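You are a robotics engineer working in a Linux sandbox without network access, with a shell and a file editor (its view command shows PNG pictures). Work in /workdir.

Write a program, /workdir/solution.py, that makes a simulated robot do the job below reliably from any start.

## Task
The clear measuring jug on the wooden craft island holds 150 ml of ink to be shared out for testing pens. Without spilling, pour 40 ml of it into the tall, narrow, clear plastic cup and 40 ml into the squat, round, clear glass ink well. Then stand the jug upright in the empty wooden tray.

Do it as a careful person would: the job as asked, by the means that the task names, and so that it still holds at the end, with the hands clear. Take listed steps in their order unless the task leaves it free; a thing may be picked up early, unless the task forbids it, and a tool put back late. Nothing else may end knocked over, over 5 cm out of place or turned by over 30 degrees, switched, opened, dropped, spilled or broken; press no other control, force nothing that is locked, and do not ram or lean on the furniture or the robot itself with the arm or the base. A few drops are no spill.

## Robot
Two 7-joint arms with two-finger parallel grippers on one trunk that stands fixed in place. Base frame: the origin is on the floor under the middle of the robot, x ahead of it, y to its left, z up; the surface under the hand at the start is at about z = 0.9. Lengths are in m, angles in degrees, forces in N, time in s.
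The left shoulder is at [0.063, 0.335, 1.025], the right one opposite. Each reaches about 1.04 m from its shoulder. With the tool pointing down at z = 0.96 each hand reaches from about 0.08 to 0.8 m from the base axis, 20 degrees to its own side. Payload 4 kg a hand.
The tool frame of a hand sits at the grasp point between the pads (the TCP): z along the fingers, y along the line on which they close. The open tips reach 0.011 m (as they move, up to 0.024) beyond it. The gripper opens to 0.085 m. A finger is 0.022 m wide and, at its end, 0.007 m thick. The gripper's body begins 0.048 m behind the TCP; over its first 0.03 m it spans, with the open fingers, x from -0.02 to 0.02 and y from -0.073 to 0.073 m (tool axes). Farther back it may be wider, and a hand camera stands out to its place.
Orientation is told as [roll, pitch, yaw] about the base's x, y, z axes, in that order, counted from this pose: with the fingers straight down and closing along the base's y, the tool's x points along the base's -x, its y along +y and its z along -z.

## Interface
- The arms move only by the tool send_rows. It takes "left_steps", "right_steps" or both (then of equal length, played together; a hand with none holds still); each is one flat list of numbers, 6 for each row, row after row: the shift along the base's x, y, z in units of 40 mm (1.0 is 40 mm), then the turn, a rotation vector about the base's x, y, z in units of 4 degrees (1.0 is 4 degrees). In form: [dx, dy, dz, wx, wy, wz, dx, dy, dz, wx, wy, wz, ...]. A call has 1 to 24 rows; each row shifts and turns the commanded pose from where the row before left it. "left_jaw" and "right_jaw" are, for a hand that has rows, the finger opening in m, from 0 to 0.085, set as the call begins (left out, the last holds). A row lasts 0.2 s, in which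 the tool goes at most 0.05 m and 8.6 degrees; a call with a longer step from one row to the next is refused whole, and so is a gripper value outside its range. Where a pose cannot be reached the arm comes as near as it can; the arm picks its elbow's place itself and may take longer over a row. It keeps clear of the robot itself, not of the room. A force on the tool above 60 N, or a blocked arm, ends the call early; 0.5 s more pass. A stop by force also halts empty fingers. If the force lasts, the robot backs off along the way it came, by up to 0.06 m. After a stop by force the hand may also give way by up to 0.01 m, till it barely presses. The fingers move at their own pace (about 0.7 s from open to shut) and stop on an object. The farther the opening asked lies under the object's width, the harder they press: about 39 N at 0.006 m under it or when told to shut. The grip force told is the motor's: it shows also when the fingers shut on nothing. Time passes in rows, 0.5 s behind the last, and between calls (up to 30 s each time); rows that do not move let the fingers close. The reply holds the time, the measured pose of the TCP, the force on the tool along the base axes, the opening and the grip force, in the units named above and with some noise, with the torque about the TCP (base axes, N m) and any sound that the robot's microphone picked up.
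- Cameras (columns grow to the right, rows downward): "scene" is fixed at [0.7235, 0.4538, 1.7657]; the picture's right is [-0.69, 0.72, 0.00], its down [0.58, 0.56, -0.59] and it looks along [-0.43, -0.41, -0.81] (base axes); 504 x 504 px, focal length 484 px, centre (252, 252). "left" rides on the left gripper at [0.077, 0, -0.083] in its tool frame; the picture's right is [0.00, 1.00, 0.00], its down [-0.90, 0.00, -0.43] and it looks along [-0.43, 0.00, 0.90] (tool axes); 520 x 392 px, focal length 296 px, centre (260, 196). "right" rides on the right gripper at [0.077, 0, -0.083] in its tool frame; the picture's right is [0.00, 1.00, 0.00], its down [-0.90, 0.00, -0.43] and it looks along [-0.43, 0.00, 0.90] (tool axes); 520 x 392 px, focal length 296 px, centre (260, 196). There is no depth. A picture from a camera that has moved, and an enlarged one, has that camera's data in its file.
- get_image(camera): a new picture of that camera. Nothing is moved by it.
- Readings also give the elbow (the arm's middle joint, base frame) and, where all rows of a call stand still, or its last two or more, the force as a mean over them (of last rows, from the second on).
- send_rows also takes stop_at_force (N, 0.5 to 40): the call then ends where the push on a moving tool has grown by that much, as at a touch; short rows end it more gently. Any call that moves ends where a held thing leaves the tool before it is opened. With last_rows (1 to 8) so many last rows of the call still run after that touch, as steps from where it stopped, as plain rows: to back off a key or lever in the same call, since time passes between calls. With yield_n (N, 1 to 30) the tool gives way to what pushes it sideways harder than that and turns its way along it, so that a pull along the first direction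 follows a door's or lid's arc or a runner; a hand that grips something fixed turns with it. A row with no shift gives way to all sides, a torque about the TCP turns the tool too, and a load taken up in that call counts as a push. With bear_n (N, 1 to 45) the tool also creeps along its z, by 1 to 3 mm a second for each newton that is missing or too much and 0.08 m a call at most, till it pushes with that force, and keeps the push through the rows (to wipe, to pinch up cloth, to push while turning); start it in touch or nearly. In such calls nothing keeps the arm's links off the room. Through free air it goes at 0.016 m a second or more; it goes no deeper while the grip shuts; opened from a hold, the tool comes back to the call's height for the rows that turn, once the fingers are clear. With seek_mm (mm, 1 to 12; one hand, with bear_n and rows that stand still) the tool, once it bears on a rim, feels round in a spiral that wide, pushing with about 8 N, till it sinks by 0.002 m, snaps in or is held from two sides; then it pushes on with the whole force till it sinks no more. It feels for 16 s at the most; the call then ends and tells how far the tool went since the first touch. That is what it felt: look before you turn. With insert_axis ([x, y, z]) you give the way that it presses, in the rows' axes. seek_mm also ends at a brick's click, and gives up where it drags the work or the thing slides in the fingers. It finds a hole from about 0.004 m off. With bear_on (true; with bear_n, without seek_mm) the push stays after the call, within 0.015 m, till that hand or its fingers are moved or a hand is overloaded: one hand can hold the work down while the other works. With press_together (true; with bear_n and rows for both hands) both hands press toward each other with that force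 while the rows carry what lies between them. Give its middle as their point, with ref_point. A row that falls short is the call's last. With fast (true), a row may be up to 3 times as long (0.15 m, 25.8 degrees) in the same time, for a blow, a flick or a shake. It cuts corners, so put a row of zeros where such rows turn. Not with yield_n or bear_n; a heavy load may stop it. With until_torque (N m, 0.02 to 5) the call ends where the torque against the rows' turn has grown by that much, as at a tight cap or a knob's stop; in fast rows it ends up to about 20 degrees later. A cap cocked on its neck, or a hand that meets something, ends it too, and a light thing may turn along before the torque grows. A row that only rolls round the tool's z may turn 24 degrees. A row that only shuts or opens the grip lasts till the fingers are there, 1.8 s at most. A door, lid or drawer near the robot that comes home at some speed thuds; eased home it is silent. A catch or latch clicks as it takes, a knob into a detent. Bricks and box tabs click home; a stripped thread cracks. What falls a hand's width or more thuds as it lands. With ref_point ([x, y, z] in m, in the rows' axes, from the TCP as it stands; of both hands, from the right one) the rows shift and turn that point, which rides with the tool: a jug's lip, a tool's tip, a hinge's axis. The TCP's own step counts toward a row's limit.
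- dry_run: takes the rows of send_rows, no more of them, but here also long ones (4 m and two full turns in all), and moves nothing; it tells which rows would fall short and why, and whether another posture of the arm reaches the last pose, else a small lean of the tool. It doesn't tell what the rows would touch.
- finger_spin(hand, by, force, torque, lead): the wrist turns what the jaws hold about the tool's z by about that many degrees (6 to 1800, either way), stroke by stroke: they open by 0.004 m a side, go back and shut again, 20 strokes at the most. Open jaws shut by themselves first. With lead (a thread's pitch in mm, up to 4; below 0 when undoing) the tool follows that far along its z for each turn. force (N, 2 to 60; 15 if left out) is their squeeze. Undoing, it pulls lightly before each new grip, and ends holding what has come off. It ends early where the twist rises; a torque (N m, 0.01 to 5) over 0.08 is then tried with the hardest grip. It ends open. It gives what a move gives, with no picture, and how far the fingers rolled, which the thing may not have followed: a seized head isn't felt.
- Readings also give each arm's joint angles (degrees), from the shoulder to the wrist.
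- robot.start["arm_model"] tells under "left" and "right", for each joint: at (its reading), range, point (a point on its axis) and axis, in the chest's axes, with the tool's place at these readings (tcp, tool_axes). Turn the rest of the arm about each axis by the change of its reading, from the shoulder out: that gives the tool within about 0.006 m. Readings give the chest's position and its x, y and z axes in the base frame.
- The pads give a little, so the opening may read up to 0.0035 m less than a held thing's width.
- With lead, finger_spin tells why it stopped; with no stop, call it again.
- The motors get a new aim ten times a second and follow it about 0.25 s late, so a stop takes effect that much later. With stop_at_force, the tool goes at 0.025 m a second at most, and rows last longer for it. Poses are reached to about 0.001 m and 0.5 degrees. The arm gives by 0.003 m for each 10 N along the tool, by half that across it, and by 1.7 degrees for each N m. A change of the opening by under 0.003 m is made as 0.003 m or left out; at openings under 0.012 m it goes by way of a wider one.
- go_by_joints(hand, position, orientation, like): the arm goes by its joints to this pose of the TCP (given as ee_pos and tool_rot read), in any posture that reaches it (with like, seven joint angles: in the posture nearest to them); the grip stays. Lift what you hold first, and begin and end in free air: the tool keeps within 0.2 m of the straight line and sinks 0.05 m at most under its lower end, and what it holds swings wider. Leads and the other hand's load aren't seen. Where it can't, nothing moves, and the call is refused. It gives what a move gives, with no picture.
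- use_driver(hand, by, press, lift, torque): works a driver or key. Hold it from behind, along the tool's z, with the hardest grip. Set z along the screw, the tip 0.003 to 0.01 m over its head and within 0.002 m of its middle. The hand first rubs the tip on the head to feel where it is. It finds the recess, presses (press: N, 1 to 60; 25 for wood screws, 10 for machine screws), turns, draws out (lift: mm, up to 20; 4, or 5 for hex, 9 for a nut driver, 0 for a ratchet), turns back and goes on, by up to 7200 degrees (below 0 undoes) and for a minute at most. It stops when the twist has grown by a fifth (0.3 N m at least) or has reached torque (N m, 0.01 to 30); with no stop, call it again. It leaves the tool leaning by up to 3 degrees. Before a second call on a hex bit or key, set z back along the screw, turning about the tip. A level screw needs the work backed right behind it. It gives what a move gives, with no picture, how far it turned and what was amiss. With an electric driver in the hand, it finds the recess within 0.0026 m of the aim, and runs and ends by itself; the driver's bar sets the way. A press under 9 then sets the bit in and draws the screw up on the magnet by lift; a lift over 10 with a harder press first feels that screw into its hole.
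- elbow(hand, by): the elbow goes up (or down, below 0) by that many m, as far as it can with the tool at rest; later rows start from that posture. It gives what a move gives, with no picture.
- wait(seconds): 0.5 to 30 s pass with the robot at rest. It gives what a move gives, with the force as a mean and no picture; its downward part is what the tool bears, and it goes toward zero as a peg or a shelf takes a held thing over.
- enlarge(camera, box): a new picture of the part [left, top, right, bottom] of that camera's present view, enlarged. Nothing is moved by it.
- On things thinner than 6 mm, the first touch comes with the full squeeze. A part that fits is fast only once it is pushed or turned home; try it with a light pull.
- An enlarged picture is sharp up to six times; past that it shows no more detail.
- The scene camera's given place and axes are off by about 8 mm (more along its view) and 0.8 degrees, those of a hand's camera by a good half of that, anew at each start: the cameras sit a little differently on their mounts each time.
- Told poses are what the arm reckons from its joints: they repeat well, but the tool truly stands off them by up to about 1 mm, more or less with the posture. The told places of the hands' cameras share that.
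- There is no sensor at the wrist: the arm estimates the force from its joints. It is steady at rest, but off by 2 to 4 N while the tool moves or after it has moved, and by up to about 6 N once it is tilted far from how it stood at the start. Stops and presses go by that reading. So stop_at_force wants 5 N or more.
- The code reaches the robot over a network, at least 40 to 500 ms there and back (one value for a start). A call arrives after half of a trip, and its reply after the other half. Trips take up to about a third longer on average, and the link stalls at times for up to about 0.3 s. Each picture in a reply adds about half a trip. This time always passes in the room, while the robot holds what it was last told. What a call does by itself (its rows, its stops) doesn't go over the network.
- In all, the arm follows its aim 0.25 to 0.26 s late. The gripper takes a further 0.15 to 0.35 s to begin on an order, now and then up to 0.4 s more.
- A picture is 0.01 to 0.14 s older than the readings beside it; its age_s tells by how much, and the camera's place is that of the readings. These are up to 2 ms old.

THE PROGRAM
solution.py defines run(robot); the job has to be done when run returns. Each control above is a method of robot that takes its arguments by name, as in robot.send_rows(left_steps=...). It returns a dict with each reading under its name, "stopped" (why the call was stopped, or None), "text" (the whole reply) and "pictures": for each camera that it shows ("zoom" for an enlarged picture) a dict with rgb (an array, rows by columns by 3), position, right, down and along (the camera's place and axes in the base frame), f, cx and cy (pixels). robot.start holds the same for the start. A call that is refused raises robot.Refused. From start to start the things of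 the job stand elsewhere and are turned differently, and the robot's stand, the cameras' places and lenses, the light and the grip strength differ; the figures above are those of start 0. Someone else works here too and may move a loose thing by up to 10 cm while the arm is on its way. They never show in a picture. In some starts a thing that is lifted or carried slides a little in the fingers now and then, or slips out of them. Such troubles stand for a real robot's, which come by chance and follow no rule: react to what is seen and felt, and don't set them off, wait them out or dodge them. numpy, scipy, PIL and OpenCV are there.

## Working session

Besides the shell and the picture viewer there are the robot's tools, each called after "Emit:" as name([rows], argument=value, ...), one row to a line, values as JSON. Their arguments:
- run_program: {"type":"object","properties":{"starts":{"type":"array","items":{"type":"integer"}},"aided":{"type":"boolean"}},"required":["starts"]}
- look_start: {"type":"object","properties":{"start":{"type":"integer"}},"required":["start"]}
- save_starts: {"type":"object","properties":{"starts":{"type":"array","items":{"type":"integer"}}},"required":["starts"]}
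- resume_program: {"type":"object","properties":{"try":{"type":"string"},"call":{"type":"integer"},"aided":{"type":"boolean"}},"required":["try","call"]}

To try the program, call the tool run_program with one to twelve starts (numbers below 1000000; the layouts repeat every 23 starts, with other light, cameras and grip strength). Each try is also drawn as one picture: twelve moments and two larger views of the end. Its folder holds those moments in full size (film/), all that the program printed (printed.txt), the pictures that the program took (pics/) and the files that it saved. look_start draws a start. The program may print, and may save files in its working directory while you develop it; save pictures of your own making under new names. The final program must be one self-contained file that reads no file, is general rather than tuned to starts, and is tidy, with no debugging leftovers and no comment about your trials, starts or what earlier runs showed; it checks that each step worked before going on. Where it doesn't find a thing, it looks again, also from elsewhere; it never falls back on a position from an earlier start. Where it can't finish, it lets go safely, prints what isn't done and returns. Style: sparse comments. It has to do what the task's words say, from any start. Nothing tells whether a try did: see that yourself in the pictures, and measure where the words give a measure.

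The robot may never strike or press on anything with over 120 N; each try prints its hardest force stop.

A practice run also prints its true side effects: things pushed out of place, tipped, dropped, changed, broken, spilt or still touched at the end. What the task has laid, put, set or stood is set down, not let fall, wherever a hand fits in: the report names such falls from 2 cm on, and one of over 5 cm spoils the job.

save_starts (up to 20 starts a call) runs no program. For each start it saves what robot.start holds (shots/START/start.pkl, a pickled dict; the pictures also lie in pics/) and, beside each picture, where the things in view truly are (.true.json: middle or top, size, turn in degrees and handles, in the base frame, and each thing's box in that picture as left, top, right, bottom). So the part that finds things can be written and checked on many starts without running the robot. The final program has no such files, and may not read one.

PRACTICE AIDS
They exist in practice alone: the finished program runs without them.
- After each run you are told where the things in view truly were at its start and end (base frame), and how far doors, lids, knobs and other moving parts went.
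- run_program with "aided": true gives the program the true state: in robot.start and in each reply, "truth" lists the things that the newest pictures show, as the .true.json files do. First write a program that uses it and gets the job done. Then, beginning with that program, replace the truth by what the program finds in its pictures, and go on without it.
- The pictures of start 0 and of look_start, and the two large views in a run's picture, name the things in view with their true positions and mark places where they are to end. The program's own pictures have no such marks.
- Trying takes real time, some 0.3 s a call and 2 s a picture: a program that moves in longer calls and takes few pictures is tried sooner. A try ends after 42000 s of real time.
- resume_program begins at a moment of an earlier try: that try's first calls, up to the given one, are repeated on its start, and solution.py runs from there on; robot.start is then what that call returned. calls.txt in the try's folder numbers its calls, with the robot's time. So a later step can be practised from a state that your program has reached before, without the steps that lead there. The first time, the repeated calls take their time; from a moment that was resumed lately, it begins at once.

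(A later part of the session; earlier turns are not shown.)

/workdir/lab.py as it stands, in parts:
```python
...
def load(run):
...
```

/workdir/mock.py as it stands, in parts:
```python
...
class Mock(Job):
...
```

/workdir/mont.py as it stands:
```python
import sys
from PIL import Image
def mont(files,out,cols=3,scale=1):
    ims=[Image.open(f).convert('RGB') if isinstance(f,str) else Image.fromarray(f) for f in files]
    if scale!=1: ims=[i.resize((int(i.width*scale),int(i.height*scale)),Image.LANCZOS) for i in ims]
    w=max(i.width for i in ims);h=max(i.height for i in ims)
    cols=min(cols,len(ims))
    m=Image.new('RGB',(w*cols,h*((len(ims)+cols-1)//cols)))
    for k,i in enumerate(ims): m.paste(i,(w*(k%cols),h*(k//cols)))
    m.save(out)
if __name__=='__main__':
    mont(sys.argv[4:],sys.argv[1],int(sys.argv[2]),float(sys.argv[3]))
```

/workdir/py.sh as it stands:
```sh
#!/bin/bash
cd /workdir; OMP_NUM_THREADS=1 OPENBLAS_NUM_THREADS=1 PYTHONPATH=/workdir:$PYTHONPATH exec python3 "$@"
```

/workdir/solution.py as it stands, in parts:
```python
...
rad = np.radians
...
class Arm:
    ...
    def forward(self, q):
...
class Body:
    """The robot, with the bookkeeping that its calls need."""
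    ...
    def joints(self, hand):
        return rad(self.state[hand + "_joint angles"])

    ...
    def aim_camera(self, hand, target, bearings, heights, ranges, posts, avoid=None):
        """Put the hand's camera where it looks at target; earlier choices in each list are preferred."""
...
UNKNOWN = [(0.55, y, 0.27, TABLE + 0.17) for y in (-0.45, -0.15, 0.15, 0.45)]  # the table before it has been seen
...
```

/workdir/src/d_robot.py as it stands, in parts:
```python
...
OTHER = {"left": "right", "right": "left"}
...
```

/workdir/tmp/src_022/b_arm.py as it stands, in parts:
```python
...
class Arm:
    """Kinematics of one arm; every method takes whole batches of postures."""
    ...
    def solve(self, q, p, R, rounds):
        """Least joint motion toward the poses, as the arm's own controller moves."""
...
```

View /workdir/runs/022_start1024/film.png

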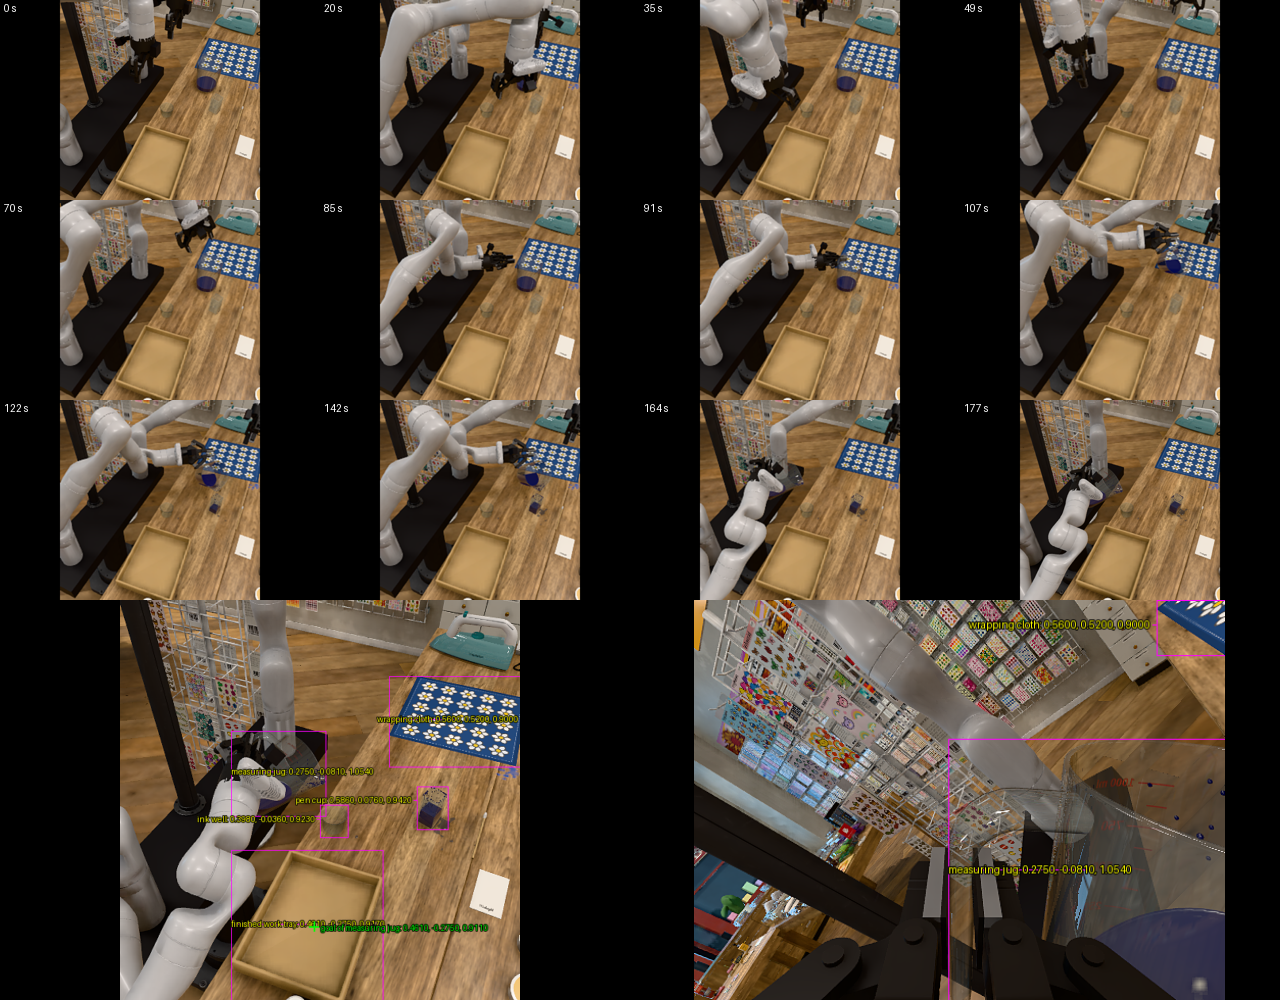

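```bash
cd /workdir; cp solution.py tmp/final_022.py; cat src/*.py > solution.py; cat >> solution.py <<'E'

def run(robot):
    print(robot.start['text'][:1300])
    b=Body(robot)
    print(b.arms['right'].forward(b.joints('right'))[2].round(3))
    robot.get_image(camera='scene')
    target=np.array(robot.start['right_elbow'])*.6+.4*b.arms['right'].points[1]
    for be in (60,20):
        ok=b.aim_camera('left',target,rad(be+np.array([0,15,-15,30,-30])),rad([35,45,25]),[.7,.8,.6],UNKNOWN)
        print(ok); robot.get_image(camera='left')
E
python3 - <<'E'
import json
for c in ['scene','left','right']:
    for t in json.load(open(f'/workdir/shots/12/pics/000_{c}.true.json'))['things']: print(c,t['name'],t['centre'],t.get('size'))
E
```

```text
scene measuring jug [0.493, 0.234, 0.972] [0.173, 0.12, 0.145]
scene pen cup [0.586, 0.076, 0.942] [0.04, 0.04, 0.085]
scene ink well [0.398, -0.036, 0.923] [0.06, 0.058, 0.045]
scene finished work tray [0.461, -0.275, 0.917] [0.26, 0.2, 0.035]
scene paste pump [0.549, -0.471, 1.044] None
left measuring jug [0.493, 0.234, 0.972] [0.173, 0.12, 0.145]
left pen cup [0.586, 0.076, 0.942] [0.04, 0.04, 0.085]
left ink well [0.398, -0.036, 0.923] [0.06, 0.058, 0.045]
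left finished work tray [0.461, -0.275, 0.917] [0.26, 0.2, 0.035]
left paste pump [0.549, -0.471, 1.044] None
right measuring jug [0.493, 0.234, 0.972] [0.173, 0.12, 0.145]
right pen cup [0.586, 0.076, 0.942] [0.04, 0.04, 0.085]
right ink well [0.398, -0.036, 0.923] [0.06, 0.058, 0.045]
right finished work tray [0.461, -0.275, 0.917] [0.26, 0.2, 0.035]
right paste pump [0.549, -0.471, 1.044] None
```

Emit:
resume_program(try="runs/022_start1024", call=73, aided=true)

```text
start 1024: the program ran to its end; ended at 178 s after 5 calls; force stops 0; side effects: jug tipped; jug is still touched; picture: runs/023_start1024/film.png
truly, at the start (base frame, m): measuring jug middle [0.493, 0.234, 0.972], turned 124.0 degrees; pen cup middle [0.586, 0.076, 0.942], turned -16.0 degrees; ink well middle [0.398, -0.036, 0.923], turned -133.0 degrees; finished work tray middle [0.461, -0.275, 0.917], turned -85.0 degrees; paste pump middle [0.549, -0.471, 1.044], slid to -0.0 (shut 0.0, open 0.013)
truly, at the end (base frame, m): measuring jug middle [0.276, -0.081, 1.054], turned -159.0 degrees; pen cup middle [0.586, 0.076, 0.942], turned -16.0 degrees; ink well middle [0.398, -0.036, 0.923], turned -133.0 degrees; finished work tray middle [0.461, -0.275, 0.917], turned -85.0 degrees; swatch card middle [0.75, -0.06, 0.901], turned 0.0 degrees; ink swab middle [0.7, 0.084, 0.904], turned 90.0 degrees; paste pump middle [0.549, -0.471, 1.044], slid to -0.0 (shut 0.0, open 0.013)
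truly, parts that move: paste pump slides from 0 (shut) to 13 (open) mm: -0 at the start, -0 to -0 on the way, -0 at the end
time_s: 171.1
left_ee_pos: [0.3585, 0.0693, 1.0908]
left_tool_rot: [0.0, -36.5, -100.3]
left_ft_force: [2.7, 0.0, 0.0]
left_torque: [-0.13, 0.27, -0.14]
left_grip_width: 0.0851
left_grip_force: 0.1
left_joint angles: [-44.8, 19.7, -75.8, 101.8, -17.6, 62.2, -101.1]
left_elbow: [0.1489, 0.4329, 1.4231]
right_ee_pos: [0.2554, -0.1058, 1.1375]
right_tool_rot: [-85.2, 42.4, -154.5]
right_ft_force: [-0.5, 0.1, -1.1]
right_torque: [-0.71, 0.3, -0.11]
right_grip_width: 0.0101
right_grip_force: 39.8
right_joint angles: [-45.2, 99.4, -129.4, 125.3, 32.3, 49.3, -15.9]
right_elbow: [0.342, -0.6361, 0.9611]
right joints allow a turn about the tool's z of: [260.0, -230.0]
the right upper arm leant on something, up to 87 N
chest position: [0.0002, 0.0001, 1.0249]
chest axes: [[1.0, -0.0001, -0.0001], [0.0001, 1.0, 0.0], [0.0001, 0.0, 1.0]]
hardest press of base, trunk or arm so far: 86 N
stops so far: 1
stopped in row 6 (right hand): the arm was blocked (upper arm on something outside); the commanded pose is now the measured one
[[ 0.06  -0.33   0.896]
 [ 0.056 -0.334  1.025]
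 [ 0.198 -0.485  0.991]
 [ 0.342 -0.636  0.961]
 [ 0.362 -0.475  1.092]
 [ 0.373 -0.391  1.156]
 [ 0.309 -0.237  1.146]]
True
True
```

```bash
cd /workdir; cat > tmp/h1.py <<'E'
from lab import *
rows=[]
for d in sorted(glob.glob('runs/01[78]_*')):
    L=pickle.load(open(d+'/log.pkl','rb')); prev=None; arms={h:Arm(L[0][2],h) for h in OTHER}
    for n,k,r in L:
        if n.startswith('send_rows') and not r['stopped']:
            h='left' if 'left_steps' in k else 'right'; arm=arms[h]; q=rad(prev[h+'_joint angles'])[None]; p,R,P0,_=arm.forward(q)
            for s in np.reshape(k[h+'_steps'],(-1,6)):
                p=p+s[:3]*.04; R=Rotation.from_rotvec(s[3:]*rad(4)).as_matrix()@R; q,_=arm.solve(q,p,R,3)
            b=rad(r[h+'_joint angles']); P=arm.forward(q)[2][0]; Q=arm.forward(b)[2]
            rows.append((np.linalg.norm(P[3]-Q[3]),Q[3,2]-P[3,2],Q[3,2],P0[0,3,2],d[5:],r['time_s'],np.degrees(np.abs(b-rad(prev[h+'_joint angles'])).max()),np.degrees(b).round().astype(int)))
        if 'left_joint angles' in r: prev=r
A=np.array([r[:3] for r in rows]); print(len(A),np.percentile(A[:,0],[50,90,99,100]),'lowest elbows',np.sort(A[:,2])[:200:10])
for r in sorted(rows,key=lambda r:-r[0])[:14]: print('err %.3f dz %.3f z %.2f from %.2f %s t%.0f dq%.0f %s'%r)
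E
./py.sh tmp/h1.py; cat > tmp/h2.py <<'E'
import mock
from mock import *
old=Mock.note
def note(s,kind,*a):
    old(s,kind,*a)
    if kind=='leg':
        z=s.body.arms[a[1]].forward(a[2].postures)[2][:,3,2]; s.log.append('(e%.2f>%.2f c%.1f)'%(s.body.arms[a[1]].forward(a[2].q)[2][3,2],z.min(),a[2].cost))
Mock.note=note
if __name__=='__main__':
    with mp.Pool(2) as p:
        for n,end,txt in p.imap(one,eval(sys.argv[1])): print(n,txt[:250],flush=True)
E
./py.sh tmp/h2.py "range(23)"
```

```text
788 [0.001 0.003 0.015 0.09 ] lowest elbows [1.057 1.08  1.135 1.147 1.158 1.164 1.169 1.174 1.179 1.181 1.184 1.186 1.188 1.191 1.197 1.202 1.207 1.21  1.214 1.219]
err 0.090 dz 0.056 z 1.38 from 1.39 017_start298 t273 dq24 [  42   32   -4   24  175 -117   42]
err 0.083 dz 0.048 z 1.39 from 1.40 017_start290 t227 dq24 [  39   29   -6   26  175 -118   44]
err 0.082 dz 0.047 z 1.39 from 1.40 017_start293 t267 dq17 [  50   29    3   26  171 -118   38]
err 0.064 dz -0.007 z 1.39 from 1.32 017_start293 t110 dq174 [-10  29 -22 105  60 -53   9]
err 0.052 dz -0.002 z 1.42 from 1.32 018_start293 t111 dq171 [-13  20 -16 121  58 -62  18]
err 0.031 dz 0.019 z 1.31 from 1.36 018_start301 t246 dq61 [-32  48 -52  86 120 -72 -16]
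err 0.019 dz 0.011 z 1.31 from 1.39 018_start290 t198 dq100 [ -3  47 -45 127  71 -56   0]
err 0.016 dz -0.007 z 1.40 from 1.40 018_start303 t122 dq12 [ -37   28  -77   82 -153  -92  149]
err 0.015 dz 0.006 z 1.38 from 1.28 018_start289 t296 dq107 [-13  33 -47 110  17 -41  59]
err 0.014 dz 0.003 z 1.33 from 1.33 018_start298 t262 dq4 [  30   42   21   94   84 -102    3]
err 0.014 dz -0.009 z 1.32 from 1.38 017_start298 t104 dq26 [-20  46 -81  94 -28  30 131]
err 0.010 dz 0.005 z 1.35 from 1.22 017_start289 t133 dq103 [-17  40 -54 106  25 -39  61]
err 0.010 dz 0.003 z 1.35 from 1.37 018_start298 t250 dq7 [  36   39   29   98   77 -103    0]
err 0.010 dz -0.002 z 1.40 from 1.42 017_start304 t243 dq28 [  45   27   29   28  159 -101  102]
0 ok cupR0:2 (e1.26>1.27 c2.4) cup3 (e1.27>1.28 c5.2) b70 well2 (e1.41>1.32 c4.8) b125 tray1 (e1.38>1.24 c3.0) noside  0.68 -0.22  0.55  1.62 mv: t181 cpu11  
1 ok cupL24:3 (e1.40>1.24 c2.7) cup3 (e1.41>1.24 c2.7) b125 well2 (e1.29>1.17 c1.9) b125 tray1 (e1.26>1.22 c1.2)  0.66 -0.31  0.43  1.27 mv: t163 cpu13  
2 ok turnL90 cupL0:3 (e1.16>1.17 c1.0) cup3 (e1.18>1.19 c1.0) b125 well2 (e1.36>1.22 c0.7) b125 tray1 (e1.29>1.14 c0.0)  0.83 -0.3   0.82  1.44 mv: t214 cpu27  
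3 ok turnL-65 cupL0:3 (e1.31>1.33 c2.0) cup3 (e1.33>1.35 c2.0) b125 well2 (e1.42>1.34 c0.8) b125 tray1 (e1.38>1.29 c0.0)  0.68 -0.31  0.51  1.62 mv: t205 cpu22  
4 ok turnL-25 cupL0:3 (e1.18>1.19 c3.2) cup3 (e1.19>1.20 c3.2) b125 well2 (e1.39>1.32 c2.9) b125 tray1 (e1.39>1.20 c1.0)  0.59 -0.27  0.62  1.29 mv: t197 cpu16  
5 ok cupL0:3 (e1.18>1.20 c1.8) cup3 (e1.20>1.21 c1.8) b125 well2 (e1.29>1.19 c1.4) b125 tray1 (e1.25>1.15 c0.0)  0.88 -0.31  0.64  1.35 mv: t158 cpu9  
6 ok cupL0:1 (e1.25>1.25 c0.6) cup1 (e1.27>1.25 c0.6) b125 spot1 (e1.29>1.25 c0.0) wellL24:2 (e1.22>1.23 c4.4) well2 (e1.23>1.24 c4.4) b140 tray1 (e1.44>1.41 c2.9)  0.66 -0.28  0.8   1.71 mv: t214 cpu29  
7 ok cupR0:3 (e1.25>1.26 c2.4) cup3 (e1.27>1.28 c2.3) b70 well2 (e1.36>1.33 c1.7) b70 tray1 (e1.38>1.31 c1.1) noside  0.72 -0.17  0.62  1.54 mv: t171 cpu12  
8 ok turnL-90 cupL0:3 (e1.16>1.17 c2.4) cup3 (e1.18>1.17 c2.4) b90 well2 (e1.21>1.17 c1.4) b125 tray1 (e1.22>1.12 c0.5)  0.91 -0.22  0.75  1.47 mv: t206 cpu31  
9 ok cupL0:3 (e1.22>1.23 c2.6) cup3 (e1.24>1.25 c2.6) b125 well2 (e1.37>1.31 c1.4) b125 tray1 (e1.37>1.24 c0.0)  0.76 -0.29  0.6   1.66 mv: t156 cpu9  
10 ok turnL90 cupL0:3 (e1.25>1.26 c4.3) cup3 (e1.27>1.28 c3.8) b125 well2 (e1.37>1.30 c3.3) b125 tray1 (e1.37>1.25 c1.8)  0.7  -0.14  0.72  1.37 mv: t202 cpu23  
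11 ok cupR0:3 (e1.19>1.20 c7.3) cup3 (e1.21>1.21 c5.4) b125 well2 (e1.39>1.23 c4.8) noside well1 (e1.27>1.27 c2.4) noside spot1 (e1.37>1.31 c0.6) wellL0:2 (e1.32>1.33 c2.1) well2 (e1.34>1.35 c2.2) b125 tray1 (e1.40>1.24 c0.3)  0.85 -0.21  0.51  1.71 mv:
12 ok cupR0:3 (e1.27>1.27 c2.8) cup3 (e1.28>1.29 c2.6) b70 well2 (e1.39>1.24 c1.6) b125 tray1 (e1.30>1.11 c0.5)  0.81 -0.28  0.55  1.33 mv: t158 cpu13  
13 ok cupL0:3 (e1.19>1.20 c1.3) cup3 (e1.21>1.22 c1.2) b125 well2 (e1.29>1.26 c0.7) b125 tray1 (e1.35>1.21 c0.0)  0.86 -0.31  0.46  1.35 mv: t157 cpu15  
14 ok cupL0:3 (e1.27>1.29 c2.4) cup3 (e1.30>1.31 c2.4) b125 well2 (e1.39>1.32 c1.3) b125 tray1 (e1.38>1.25 c0.1)  0.78 -0.3   0.59  1.58 mv: t154 cpu12  
15 ok cupL0:3 (e1.17>1.13 c4.2) cup3 (e1.19>1.13 c4.2) b108 well2 (e1.17>1.07 c2.6) b140 tray1 (e1.17>1.12 c1.7)  0.66 -0.23  0.43  1.27 mv: t159 cpu11  
16 ok turnL90 cupL0:3 (e1.17>1.18 c1.5) cup3 (e1.19>1.20 c1.5) b125 well2 (e1.33>1.24 c1.0) b125 tray1 (e1.29>1.21 c0.2)  0.82 -0.18  0.77  1.51 mv: t210 cpu31  
17 ok cupL0:3 (e1.30>1.31 c4.6) cup3 (e1.32>1.33 c2.9) b125 well2 (e1.39>1.35 c1.8) b125 tray1 (e1.39>1.14 c1.2)  0.92 -0.2   0.53  1.57 mv: t162 cpu13  
18 ok cupL0:3 (e1.17>1.18 c2.4) cup3 (e1.19>1.20 c2.4) b108 well2 (e1.32>1.32 c1.3) b125 tray1 (e1.39>1.20 c0.1)  0.76 -0.21  0.99  1.61 mv: t161 cpu11  
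19 ok turnL25 cupL0:3 (e1.24>1.25 c1.8) cup3 (e1.25>1.26 c1.8) b125 well2 (e1.35>1.18 c1.2) b125 tray1 (e1.23>1.23 c0.1)  0.76 -0.25  0.67  1.55 mv: t199 cpu23  
20 ok turnL-120 cupL0:3 (e1.22>1.23 c3.0) cup3 (e1.24>1.25 c3.0) b125 well2 (e1.40>1.23 c1.5) b125 tray1 (e1.28>1.20 c0.4)  0.87 -0.23  0.58  1.33 mv: t204 cpu20  
21 ok cupL0:3 (e1.27>1.29 c2.4) cup3 (e1.29>1.30 c2.4) b125 well2 (e1.37>1.27 c1.4) b125 tray1 (e1.34>1.24 c0.0)  0.74 -0.29  0.91  1.46 mv: t157 cpu9  
22 ok turnL90 cupL0:3 (e1.16>1.17 c1.6) cup3 (e1.17>1.18 c1.6) b90 well2 (e1.22>1.16 c1.0) b125 tray1 (e1.21>1.16 c0.0)  0.88 -0.15  0.53  1.44 mv: t204 cpu22  
```

```bash
cd /workdir && ls && wc -l src/*.py
```

```text
build.sh
cal0.py
dev.py
devjob.py
ed.py
exp1.py
exp2.py
exp3.py
exp4.py
exp5.py
exp_common.py
explore_lib.py
final.py
kin.py
lab.py
meas0.py
mock.py
mont.py
pics
plan.py
pourlib.py
py.sh
rect.py
runs
shots
solution.py
src
start0
tags.py
things_tmp.py
tmp
tplan.py
trk.py
v1.py
v2.py
vol.py
   75 src/a_geom.py
  110 src/b_arm.py
  182 src/c_plan.py
  153 src/d_robot.py
  110 src/e_view.py
  127 src/f_fit.py
  120 src/g_jug.py
  271 src/h_things.py
  488 src/i_job.py
 1636 total
```

```bash
cd /workdir && cat src/i_job.py
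```

```text
# ---------------------------------------------------------------- the job

UNKNOWN = [(0.55, y, 0.27, TABLE + 0.17) for y in (-0.45, -0.15, 0.15, 0.45)]  # the table before it has been seen
SURVEY = [(45, 62, 0.4, 0.06), (100, 48, 0.5, 0.04), (170, 58, 0.46, 0.12)]  # bearing, height, range, aim to the side


    """Things are not as planned; the step is planned anew."""


class Job:
    def __init__(self, robot):
        self.robot, self.body = robot, Body(robot)
        self.mounts = {hand: np.zeros(6) for hand in OTHER}
        self.jug, self.cup, self.well, self.tray = self.things = Jug(), Cup(), Well(), Tray()
        self.goals = [self.cup, self.well, self.tray]
        self.clutter = UNKNOWN
        self.doser = Doser()
        self.hand = self.hold = self.state = None  # who holds the jug, how, and where it is
        self.grasped = self.slide = None  # the hold as it was taken, and how far the jug has slid since
        self.gripped = None  # the grip's width when the hold was last measured
        self.loose = False
        self.retakes, self.turns = 4, 6  # how often the jug may yet be taken anew, or turned where it stands

    def standing(self, but=()):
        """The things known to stand on the table."""
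        return [t for t in self.things if t.values is not None and t not in but and not (t is self.jug and self.hand)]

    def posts(self, but=()):
        return self.clutter + [post for thing in self.standing(but) for post in thing.posts()]

    # ------------------------------------------------------------ looking

    def look(self, hand):
        return View(self.robot.get_image(camera=hand)["pictures"][hand], self.mounts[hand], self.width(hand) < 0.06)

    def zoom(self, hand, view, point, reach):
        """The part of the hand's present view that lies within reach of a point, enlarged."""
        size = np.array(view.rgb.shape[1::-1])
        half = np.clip(reach * view.scale(point) / size[1], 0.09, 0.5) * size
        middle = np.clip(view.project(point), half, size - half)
        reply = self.robot.enlarge(camera=hand, box=np.r_[middle - half, middle + half].astype(int).tolist())
        return View(reply["pictures"]["zoom"], self.mounts[hand])

    def survey(self):
        """Look the table over from several sides, true the cameras and find the things."""
        views = [View(self.robot.start["pictures"][hand], self.mounts[hand]) for hand in OTHER]
        for shift in (0, 25, -25):
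            for bearing, height, distance, aside in SURVEY:
                for hand, side in SIDE.items():
                    if self.body.aim_camera(hand, np.array([0.45, side * aside, TABLE]),
                                            side * rad(bearing + shift + np.array([0, 10, -10, 20, -20])),
                                            rad([height, height + 6]), [distance, distance - 0.05], UNKNOWN):
                        views.append(self.look(hand))
            if calibrate(views, list(self.mounts.values())) < 0.001:
                break
        else:
            raise Failed("the cameras do not agree on the table")
        self.bare = seen_from_all(views, lambda view: warmth(view) > 0.55, [0]) > 0.55
        for thing in (self.jug, self.tray, self.well, self.cup):
            if not self.pick_out(thing, views):
                self.find(thing)
            if thing is self.jug:
                self.find_handle()
        self.bare |= np.linalg.norm(REGION - self.jug.place, axis=2) < 0.095
        self.clutter = clutter(views, [post for thing in self.things for post in thing.posts()])

    def pick_out(self, thing, views, within=1.0, strict=1.0):
        """Search the views for a thing, no farther than within from where it was; there, a weak match will do."""
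        others = self.standing(but=[thing]) if isinstance(thing, Vessel) else []
        allowed = post_gap(REGION, [post for other in others for post in other.posts()]) > 0.005
        if thing.values is not None:
            allowed &= np.linalg.norm(REGION - thing.place, axis=2) < within
        values, match = thing.search(views, allowed)
        self.note("search", thing, values, match)
        if match < 0.55 * thing.least or (match < strict * thing.least and not thing.is_at(values)):
            return False
        thing.values = thing.found = values
        return True

    def look_around(self, target, attempt, reach=None):
        """Views of a place from several sides, other ones at each attempt; enlarged if reach is given."""
        hands = sorted((hand for hand in OTHER if hand != self.hand), key=lambda hand: -SIDE[hand] * target[1])
        views, posts = [], self.posts() + [(*target[:2], 0.2, TABLE + 0.15)]
        for k, bearing in enumerate((60, 90, 160)):
            hand = hands[k % len(hands)]
            bearings = SIDE[hand] * rad(bearing + (0, 25, -25, 45)[attempt] + np.array([0, 15, -15, 30, -30]))
            if self.body.aim_camera(hand, target, bearings, rad([55, 65, 45]), [0.38 + 0.04 * attempt, 0.5], posts):
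                view = self.look(hand)
                views.append(self.zoom(hand, view, target, reach) if reach else view)
        return views

    def find(self, thing):
        """Look for a thing from new sides: first near where it was, then all over the table."""
        views = []
        for attempt in range(4):
            near = thing.values is not None and attempt < 2
            views += self.look_around(thing.place if near else np.array([0.45, 0, TABLE]), attempt)
            if views and self.pick_out(thing, views, 0.17 if near else 1.0, 1 - 0.15 * attempt):
                return
        raise Failed(f"the {thing.name} was not found")

    def find_handle(self):
        views = []
        for attempt in range(4):
            views += self.look_around(self.jug.place + 0.08 * UP, attempt, 0.12)
            values, match = self.jug.face(views)
            self.note("search", self.jug, values, match)
            if match > 0.11 - 0.01 * attempt:
                self.jug.values, self.jug.faced = values, True
                return
        raise Failed("the jug's handle was not found")

    def in_place(self, thing, views):
        """Whether a thing still stands where it did; if so, a vessel's place is refined."""
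        values, match = thing.check(views)
        self.note("confirm", thing, values, match)
        if match > thing.sure and thing.is_at(values):
            if isinstance(thing, Vessel):
                thing.values = (thing.found + values) / 2
            return True
        return thing.doubts > 0 and match > thing.sure * 0.6 ** thing.doubts

    def find_again(self, thing):
        before = thing.values
        self.find(thing)
        thing.doubts = thing.doubts + 1 if thing.is_at(before) else 0  # found where it was: it only shows badly
        raise Again(f"the {thing.name} is {np.linalg.norm(thing.values[:2] - before[:2]):.3f} m from where it was")

    def confirm(self, thing, views):
        if not self.in_place(thing, views):
            self.retire()
            self.find_again(thing)

    def confirm_vessel(self, vessel, view):
        self.confirm(vessel, [self.zoom(OTHER[self.hand], view, vessel.place + 0.5 * vessel.height * UP, 0.06)])
        self.jug.amount = FULL - self.cup.amount - self.well.amount

    def check_hold(self, goal, view):
        """Measure how the jug sits in the fingers and make up for a small slide; after a large one, plan anew."""
        views = [self.look(self.hand)]
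        if view is not None:
            views.append(self.zoom(OTHER[self.hand], view, jug_points(self.state, JUG_BALLS[1:2])[0], 0.1))
        slide, match = measure_slide(views, self.grasped, self.body.pose(self.hand), self.slide, self.jug.amount)
        self.note("hold", slid(self.grasped, slide), slide, match)
        if match > 0.11:
            self.slide = slide
        true, hold, width = slid(self.grasped, self.slide), self.hold_for(goal), self.width(self.hand)
        off_pads = abs((BAR - true.p) @ true.R[:, 2] - PADS)
        self.loose = self.retakes > 0 and (match <= 0.11 or off_pads > 0.01 or abs(self.slide[2]) > rad(14))
        turned = np.linalg.norm(turn_of(hold.R @ self.hold.R.T))
        self.doser.doubt(0.0001 + 0.002 * turned + 2 * abs(width - self.gripped))
        self.gripped = width
        if turned > rad(6) or (self.loose and isinstance(goal, Vessel)):
            self.retire()
            raise Again("the jug has slid in the fingers")
        self.set_hold(hold)
        self.move([self.state])

    def note(self, *args):
        pass

    # ------------------------------------------------------------ handling the jug

    def set_hold(self, hold):
        self.hold = hold
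        self.body.loads[self.hand] = (JUG_BALLS - hold.p) @ hold.R

    def hold_for(self, goal):
        """The measured hold; to stand the jug, its roll is made up for only as far as the wrist does not sink."""
        hold = slid(self.grasped, self.slide)
        sinks = 0 if isinstance(goal, Vessel) else max(hold.R[2, 2], 0)
        back = spin([1, 0, 0], -sinks * np.sign(hold.R[1, 2]))
        return Hold(back @ hold.p, back @ hold.R)

    def width(self, hand):
        return self.body.state[hand + "_grip_width"]

    def measured_state(self):
        p, R = self.body.pose(self.hand)
        axes = R @ self.hold.R.T
        yaw, tilt = np.arctan2(-axes[0, 1], axes[1, 1]), np.arctan2(axes[2, 0], axes[2, 2])
        return np.r_[p + axes @ (LIP - self.hold.p), yaw, tilt]

    def check_grip(self, stopped):
        """Raise if the jug has left the fingers or its motion was cut short."""
        if self.width(self.hand) < 0.004 or "left the tool" in (stopped or ""):
            self.let_go()
            self.find(self.jug)
            raise Again("the jug slipped out of the fingers")
        if stopped:
            self.state = self.measured_state()
            self.state[4] = min(self.state[4], READY_TILT)
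            self.body.line(self.hand, *self.hold.tool(self.state))
            raise (Again if stopped == "out of reach" else Failed)(f"the {self.hand} arm was stopped: {stopped}")

    def move(self, states, step=0.012):
        """Take the jug to one state in a straight line, or through many, one to a row."""
        p, R = self.hold.tool(np.array(states))
        if len(states) == 1:
            self.check_grip(self.body.line(self.hand, p[0], R[0], step))
        else:
            self.check_grip(self.body.rows(self.hand, zip(p, R)))
        self.state = states[-1]

    def retire(self):
        """Lift the held jug clear of whatever stands on the table."""
        if self.hand and raised(self.state, CARRY_HEIGHT)[2] > self.state[2] + 0.005:
            self.move([raised(self.state, CARRY_HEIGHT)], 0.02)

    def withdraw(self, hand, thickness, back=None):
        """Open the fingers a little, back off from the handle and rise."""
        p, R = self.body.aim[hand]
        back = p - BACK_OFF * R[:, 2] if back is None else back
        self.jug.faced = False
        self.body.jaw(hand, thickness + 0.02)
        self.body.line(hand, back, step=0.012)
        self.body.line(hand, back + RISE * UP)
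        self.body.jaw(hand, 0.085)

    def let_go(self):
        hand, state = self.hand, self.measured_state()
        self.jug.values = np.r_[jug_points(state, np.zeros((1, 3)))[0, :2], state[3]]
        self.hand = self.hold = self.state = None
        self.loose = False
        del self.body.loads[hand]
        self.withdraw(hand, BAR_WIDTH)

    def make_way(self, hand, postures):
        """Get the other arm out of the way of the given postures."""
        other, sweep = OTHER[hand], self.body.solid(hand, postures)
        if ball_gap(*self.body.solid(other), *sweep) < 0.05:
            self.body.stow(other, self.posts(), sweep)
        if ball_gap(*self.body.solid(other), *sweep) < 0.01:
            raise Failed(f"the {other} arm could not make way")

    def obstacles(self, hand):
        """The posts that a carry has to keep clear of, with the other arm's shoulder."""
        return self.posts(but=[self.jug]) + [(*self.body.arms[OTHER[hand]].points[1, :2], 0.06, 1.35)]

    def legs(self, goals):
        """First legs toward the goals as (hand, leg), the best first."""
        hand = self.hand
        if not hand:
            return self.grasps(standing(self.jug.place, self.jug.values[2]), goals)
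        start = self.body.joints(hand)[None], self.hold_for(goals[0])[None], self.state[None]
        return [(hand, leg) for leg in plan(self.body.arms[hand], *start, goals, self.obstacles(hand))]

    def grasps(self, state, goals, leans=LEANS):
        for lean in leans:
            found = [(hand, leg) for hand, arm in self.body.arms.items()
                     for leg in plan_grasp(arm, state, lean, goals, self.obstacles(hand))]
            if found:
                break
        return sorted(found, key=lambda item: (-item[1].reach, item[1].cost))

    def spots(self):
        """Bare places between the arms, roomy ones near the jug first."""
        room = CELL * ndimage.distance_transform_edt(self.bare)
        room = np.minimum(room, post_gap(REGION, self.posts(but=[self.jug])))
        x, y, _ = np.moveaxis(REGION, -1, 0)
        way = np.linalg.norm(REGION[..., :2] - (self.state if self.hand else self.jug.place)[:2], axis=2)
        score = np.where((x > 0.37) & (x < 0.54) & (np.abs(y) < 0.32) & (room > 0.08),
                         1 + np.minimum(room, 0.1) - 0.1 * np.abs(y) - 0.15 * way, 0)
        for _ in range(6):
            if score.max() > 0:
                place = REGION.reshape(-1, 3)[score.argmax()]
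                score[np.linalg.norm(REGION - place, axis=2) < 0.06] = 0
                yield Spot(place)

    def detour(self):
        """The best carry to a spot from which a new grasp leads on to the goals, as (spot, hand, leg)."""
        best, merit = None, (0, 0)
        for spot in self.spots():
            tried = []
            for hand, leg in self.legs([spot]):
                if len(tried) < 5 and all(abs(wrap(leg.end[3] - yaw)) > 0.6 for yaw in tried):
                    tried.append(leg.end[3])
                    for _, onward in self.grasps(leg.end, self.goals)[:1]:
                        if (onward.reach, -onward.cost - leg.cost) > merit:
                            best, merit = (spot, hand, leg), (onward.reach, -onward.cost - leg.cost)
                    if merit > (len(self.goals), -0.7 - 0.8 * len(self.goals)):
                        return best
        return best

    def next_leg(self):
        """The next carry: to the next goal or, if this grasp is loose or cannot get there, to a spot."""
        direct = [(self.goals[0], hand, leg) for hand, leg in self.legs(self.goals)[:1]]
        if direct and (self.goals[0] is self.tray or not self.loose):
            return direct[0]
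        detour = self.detour()
        if direct:
            self.retakes = self.retakes - 1 if detour else 0
        elif not detour and self.turns:
            self.turns -= 1  # any spot will do, since the jug can be turned there
            detour = next(((spot, *way) for spot in self.spots() for way in self.legs([spot])), None)
        if not direct and not detour:
            raise Failed(f"no way to bring the jug to the {self.goals[0].name}")
        return detour or direct[0]

    def take(self, hand, leg, thickness):
        """Close the hand on a part of the handle that is so thick."""
        body, (p, R) = self.body, leg.hold.tool(leg.start)
        aside = 0.003 * heading(leg.start[3])
        back = p + aside - BACK_OFF * R[:, 2]
        above = body.arms[hand].solve(leg.q[None], back[None] + RISE * UP, R[None], 8)[0][0]
        self.make_way(hand, np.vstack([np.linspace(body.joints(hand), above, 8), leg.q]))
        if not body.swing(hand, above, self.posts()):
            body.stow(hand, self.posts())
            raise Again("the way to the jug was not free")
        if (body.line(hand, back, R, stop_at_force=8, **{hand + "_jaw": thickness + 0.02})
                or not self.in_place(self.jug, [self.look(hand)])
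                or body.line(hand, p + aside, stop_at_force=8) or body.line(hand, p)
                or abs(body.jaw(hand, 0) - thickness) > 0.005):
            self.withdraw(hand, thickness, back + max(body.aim[hand][0][2] - back[2], 0) * UP)
            self.find_again(self.jug)

    def turn_jug(self):
        """If the handle points awkwardly, turn the jug by it where it stands; tells whether it did."""
        foot, yaw, ways = self.jug.place, self.jug.values[2], []
        if not self.turns or self.grasps(standing(foot, yaw), self.goals, LEANS[:1]):
            return False
        for turn in rad([25, -25, 45, -45, 65, -65, 90, -90, 120, -120]):
            path = standing(foot, yaw + turn * np.r_[0, eased(4 + int(abs(turn) / rad(4)))])
            legs = [(hand, leg) for hand, arm in self.body.arms.items()
                    for leg in plan_turn(arm, path, self.obstacles(hand))]
            if legs and jug_gap(path, self.posts(but=[self.jug])).min() > 0.008:
                for _, onward in self.grasps(path[-1], self.goals, LEANS[:1])[:1]:
                    nearest = min(legs, key=lambda item: -SIDE[item[0]] * foot[1])
                    ways.append(((onward.reach, -onward.cost - 0.5 * abs(turn)), path, *nearest))
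        if not ways:
            return False
        _, path, hand, leg = max(ways, key=lambda way: way[0])
        self.note("turn", hand, np.degrees(path[-1, 3] - yaw))
        self.turns -= 1
        self.take(hand, leg, YOKE_WIDTH)
        self.make_way(hand, leg.postures)
        self.body.rows(hand, zip(*leg.hold.tool(path[1:])))
        self.jug.values[2] = leg.end[3]
        self.withdraw(hand, YOKE_WIDTH)
        self.find(self.jug)
        return True

    def pick_up(self, hand, leg):
        self.take(hand, leg, BAR_WIDTH)
        self.hand, self.state, self.grasped, self.slide = hand, leg.start, leg.hold, np.zeros(4)
        self.gripped, self.doser = self.width(hand), Doser()
        self.set_hold(leg.hold)
        self.move([leg.start + 0.025 * LIFT], 0.007)
        self.note("lifted", self.width(hand))
        self.jug.base = 0.0

    def carry(self, leg, hover):
        self.set_hold(leg.hold)
        self.make_way(self.hand, leg.postures)
        arm = self.body.arms[self.hand]
        for count in range(12, 90, 2):
            states = carry(arm, self.hold[None], leg.start[None], leg.end[None], hover, leg.style[None], count)[0]
            p, R = self.hold.tool(states)
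            if (np.linalg.norm(np.diff(p, axis=0), axis=1).max() < 0.035
                    and np.linalg.norm(turn_of(R[1:] @ transpose(R[:-1])), axis=1).max() < rad(8)):
                break
        self.move(states[:1])
        self.move(states[1:])

    def watch(self, leg):
        """Bring the free hand's camera to the side of where the leg ends; gives its view."""
        other, yaw = OTHER[self.hand], leg.end[3]
        target = jug_points(leg.end, np.array([[-0.04, 0, 0.1]]))[0] * [1, 1, 0] + (TABLE + 0.08) * UP
        sides = np.ravel([[angle, -angle] for angle in (125, 108, 90, 140, 70)])
        if not self.body.aim_camera(other, target, yaw + rad(sides), rad([28, 38, 48]), [0.28, 0.36], self.posts(),
                                    self.body.solid(self.hand, leg.postures[15:])):
            return None
        return self.look(other)

    def put_down(self, end, leeway=0.015):
        """Lower the jug onto the state end until it bears there, and let go."""
        p, R = self.hold.tool(end)
        stopped = (self.body.line(self.hand, p + 0.006 * UP, R, stop_at_force=9)
                   or self.body.line(self.hand, p - 0.015 * UP, step=0.002, stop_at_force=6))
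        self.state = self.measured_state()
        self.note("touch", stopped, self.state[2] - end[2])
        self.check_grip(None)
        if self.state[2] > end[2] + leeway + 0.05 * abs(self.slide[2]):
            self.bare &= np.linalg.norm(REGION[..., :2] - jug_points(end, np.zeros((1, 3)))[0, :2], axis=2) > 0.04
            self.retire()
            raise Again("the jug met something on its way down")
        self.let_go()

    def set_down(self, goal, leg):
        hand, view = self.hand, self.watch(leg)
        if goal is self.tray:
            self.confirm(goal, [self.look(hand)] + [view] * (view is not None))
        self.check_hold(goal, view)
        self.put_down(goal.visit(self.body.arms[hand], leg.end[3:4], [])[0][0, 0])
        self.jug.base = goal.floor
        if view is None or not self.pick_out(self.jug, [self.look(OTHER[hand])], 0.04):
            self.find(self.jug)
        if goal is self.tray and not goal.holds(self.jug):
            raise Again("the jug is not in the tray")

    # ------------------------------------------------------------ pouring

    def fill(self, vessel, leg):
        """Pour in doses, reading the level after each."""
        view, yaw = self.watch(leg), leg.end[3]
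        if view is None:
            vessel.barred.append(yaw)
            raise Again(f"the {vessel.name} cannot be watched there")
        self.confirm_vessel(vessel, view)
        self.move([pouring(vessel, yaw, READY_TILT) + 0.03 * LIFT], 0.02)
        self.check_hold(vessel, view)
        self.move([pouring(vessel, yaw, READY_TILT)])
        self.confirm_vessel(vessel, view)
        self.doser.doubt(0.0003)
        while vessel.amount < SHARE - 2.5:
            self.check_hold(vessel, view)
            if vessel.doses > (8 if vessel.amount else 2):
                raise Failed(f"the level in the {vessel.name} does not rise as it should")
            held = self.jug.amount
            top = self.doser.choose(held, SHARE - vessel.amount)
            vessel.doses += 1
            self.move(pouring(vessel, yaw, dose_tilts(top)))
            self.robot.wait(seconds=1)
            self.confirm_vessel(vessel, view)
            self.note("dose", vessel, top, held)
            if abs(self.width(self.hand) - self.gripped) < 0.0005:
                self.doser.learn(held, top, held - self.jug.amount)
        self.retire()

    # ------------------------------------------------------------ the whole

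    def step(self):
        if not self.hand:
            if not self.jug.faced:
                self.find_handle()
            if self.turn_jug():
                return
        goal, hand, leg = self.next_leg()
        self.note("leg", goal, hand, leg)
        if not self.hand:
            self.pick_up(hand, leg)
            return
        self.carry(leg, goal.hover)
        if isinstance(goal, Vessel):
            self.fill(goal, leg)
        else:
            self.set_down(goal, leg)
        if goal is self.goals[0]:
            self.goals.pop(0)

    def work(self):
        self.survey()
        for _ in range(36):
            try:
                self.step()
            except Again as news:
                print(f"Planning anew: {news}.")
            if not self.goals:
                return
        raise Failed("too many setbacks")

    def leave(self):
        """Stand the jug somewhere safe if it is still held, and take the hands away."""
        for goal in [self.tray, Spot(self.jug.place), *self.spots()] if self.hand else []:
            with suppress(Again, Failed, self.robot.Refused):
                for _, leg in self.legs([goal])[:1] if self.hand else []:
                    self.carry(leg, goal.hover)
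                    self.put_down(leg.end, 0.03)
        for hand in OTHER:
            if hand != self.hand:
                self.body.stow(hand, self.posts())


def run(robot):
    job = Job(robot)
    try:
        job.work()
    except Exception as trouble:  # whatever it is, the jug still has to be put down
        print(f"Stopped: {trouble}.")
    job.leave()
    print(f"The cup holds {job.cup.amount:.0f} ml and the ink well {job.well.amount:.0f} ml.")
    for goal in job.goals:
        print("Not done:", "standing the jug in the tray." if goal is job.tray else f"filling the {goal.name}.")
    if job.hand:
        print(f"No safe place was within reach, so the {job.hand} hand still holds the jug.")
```

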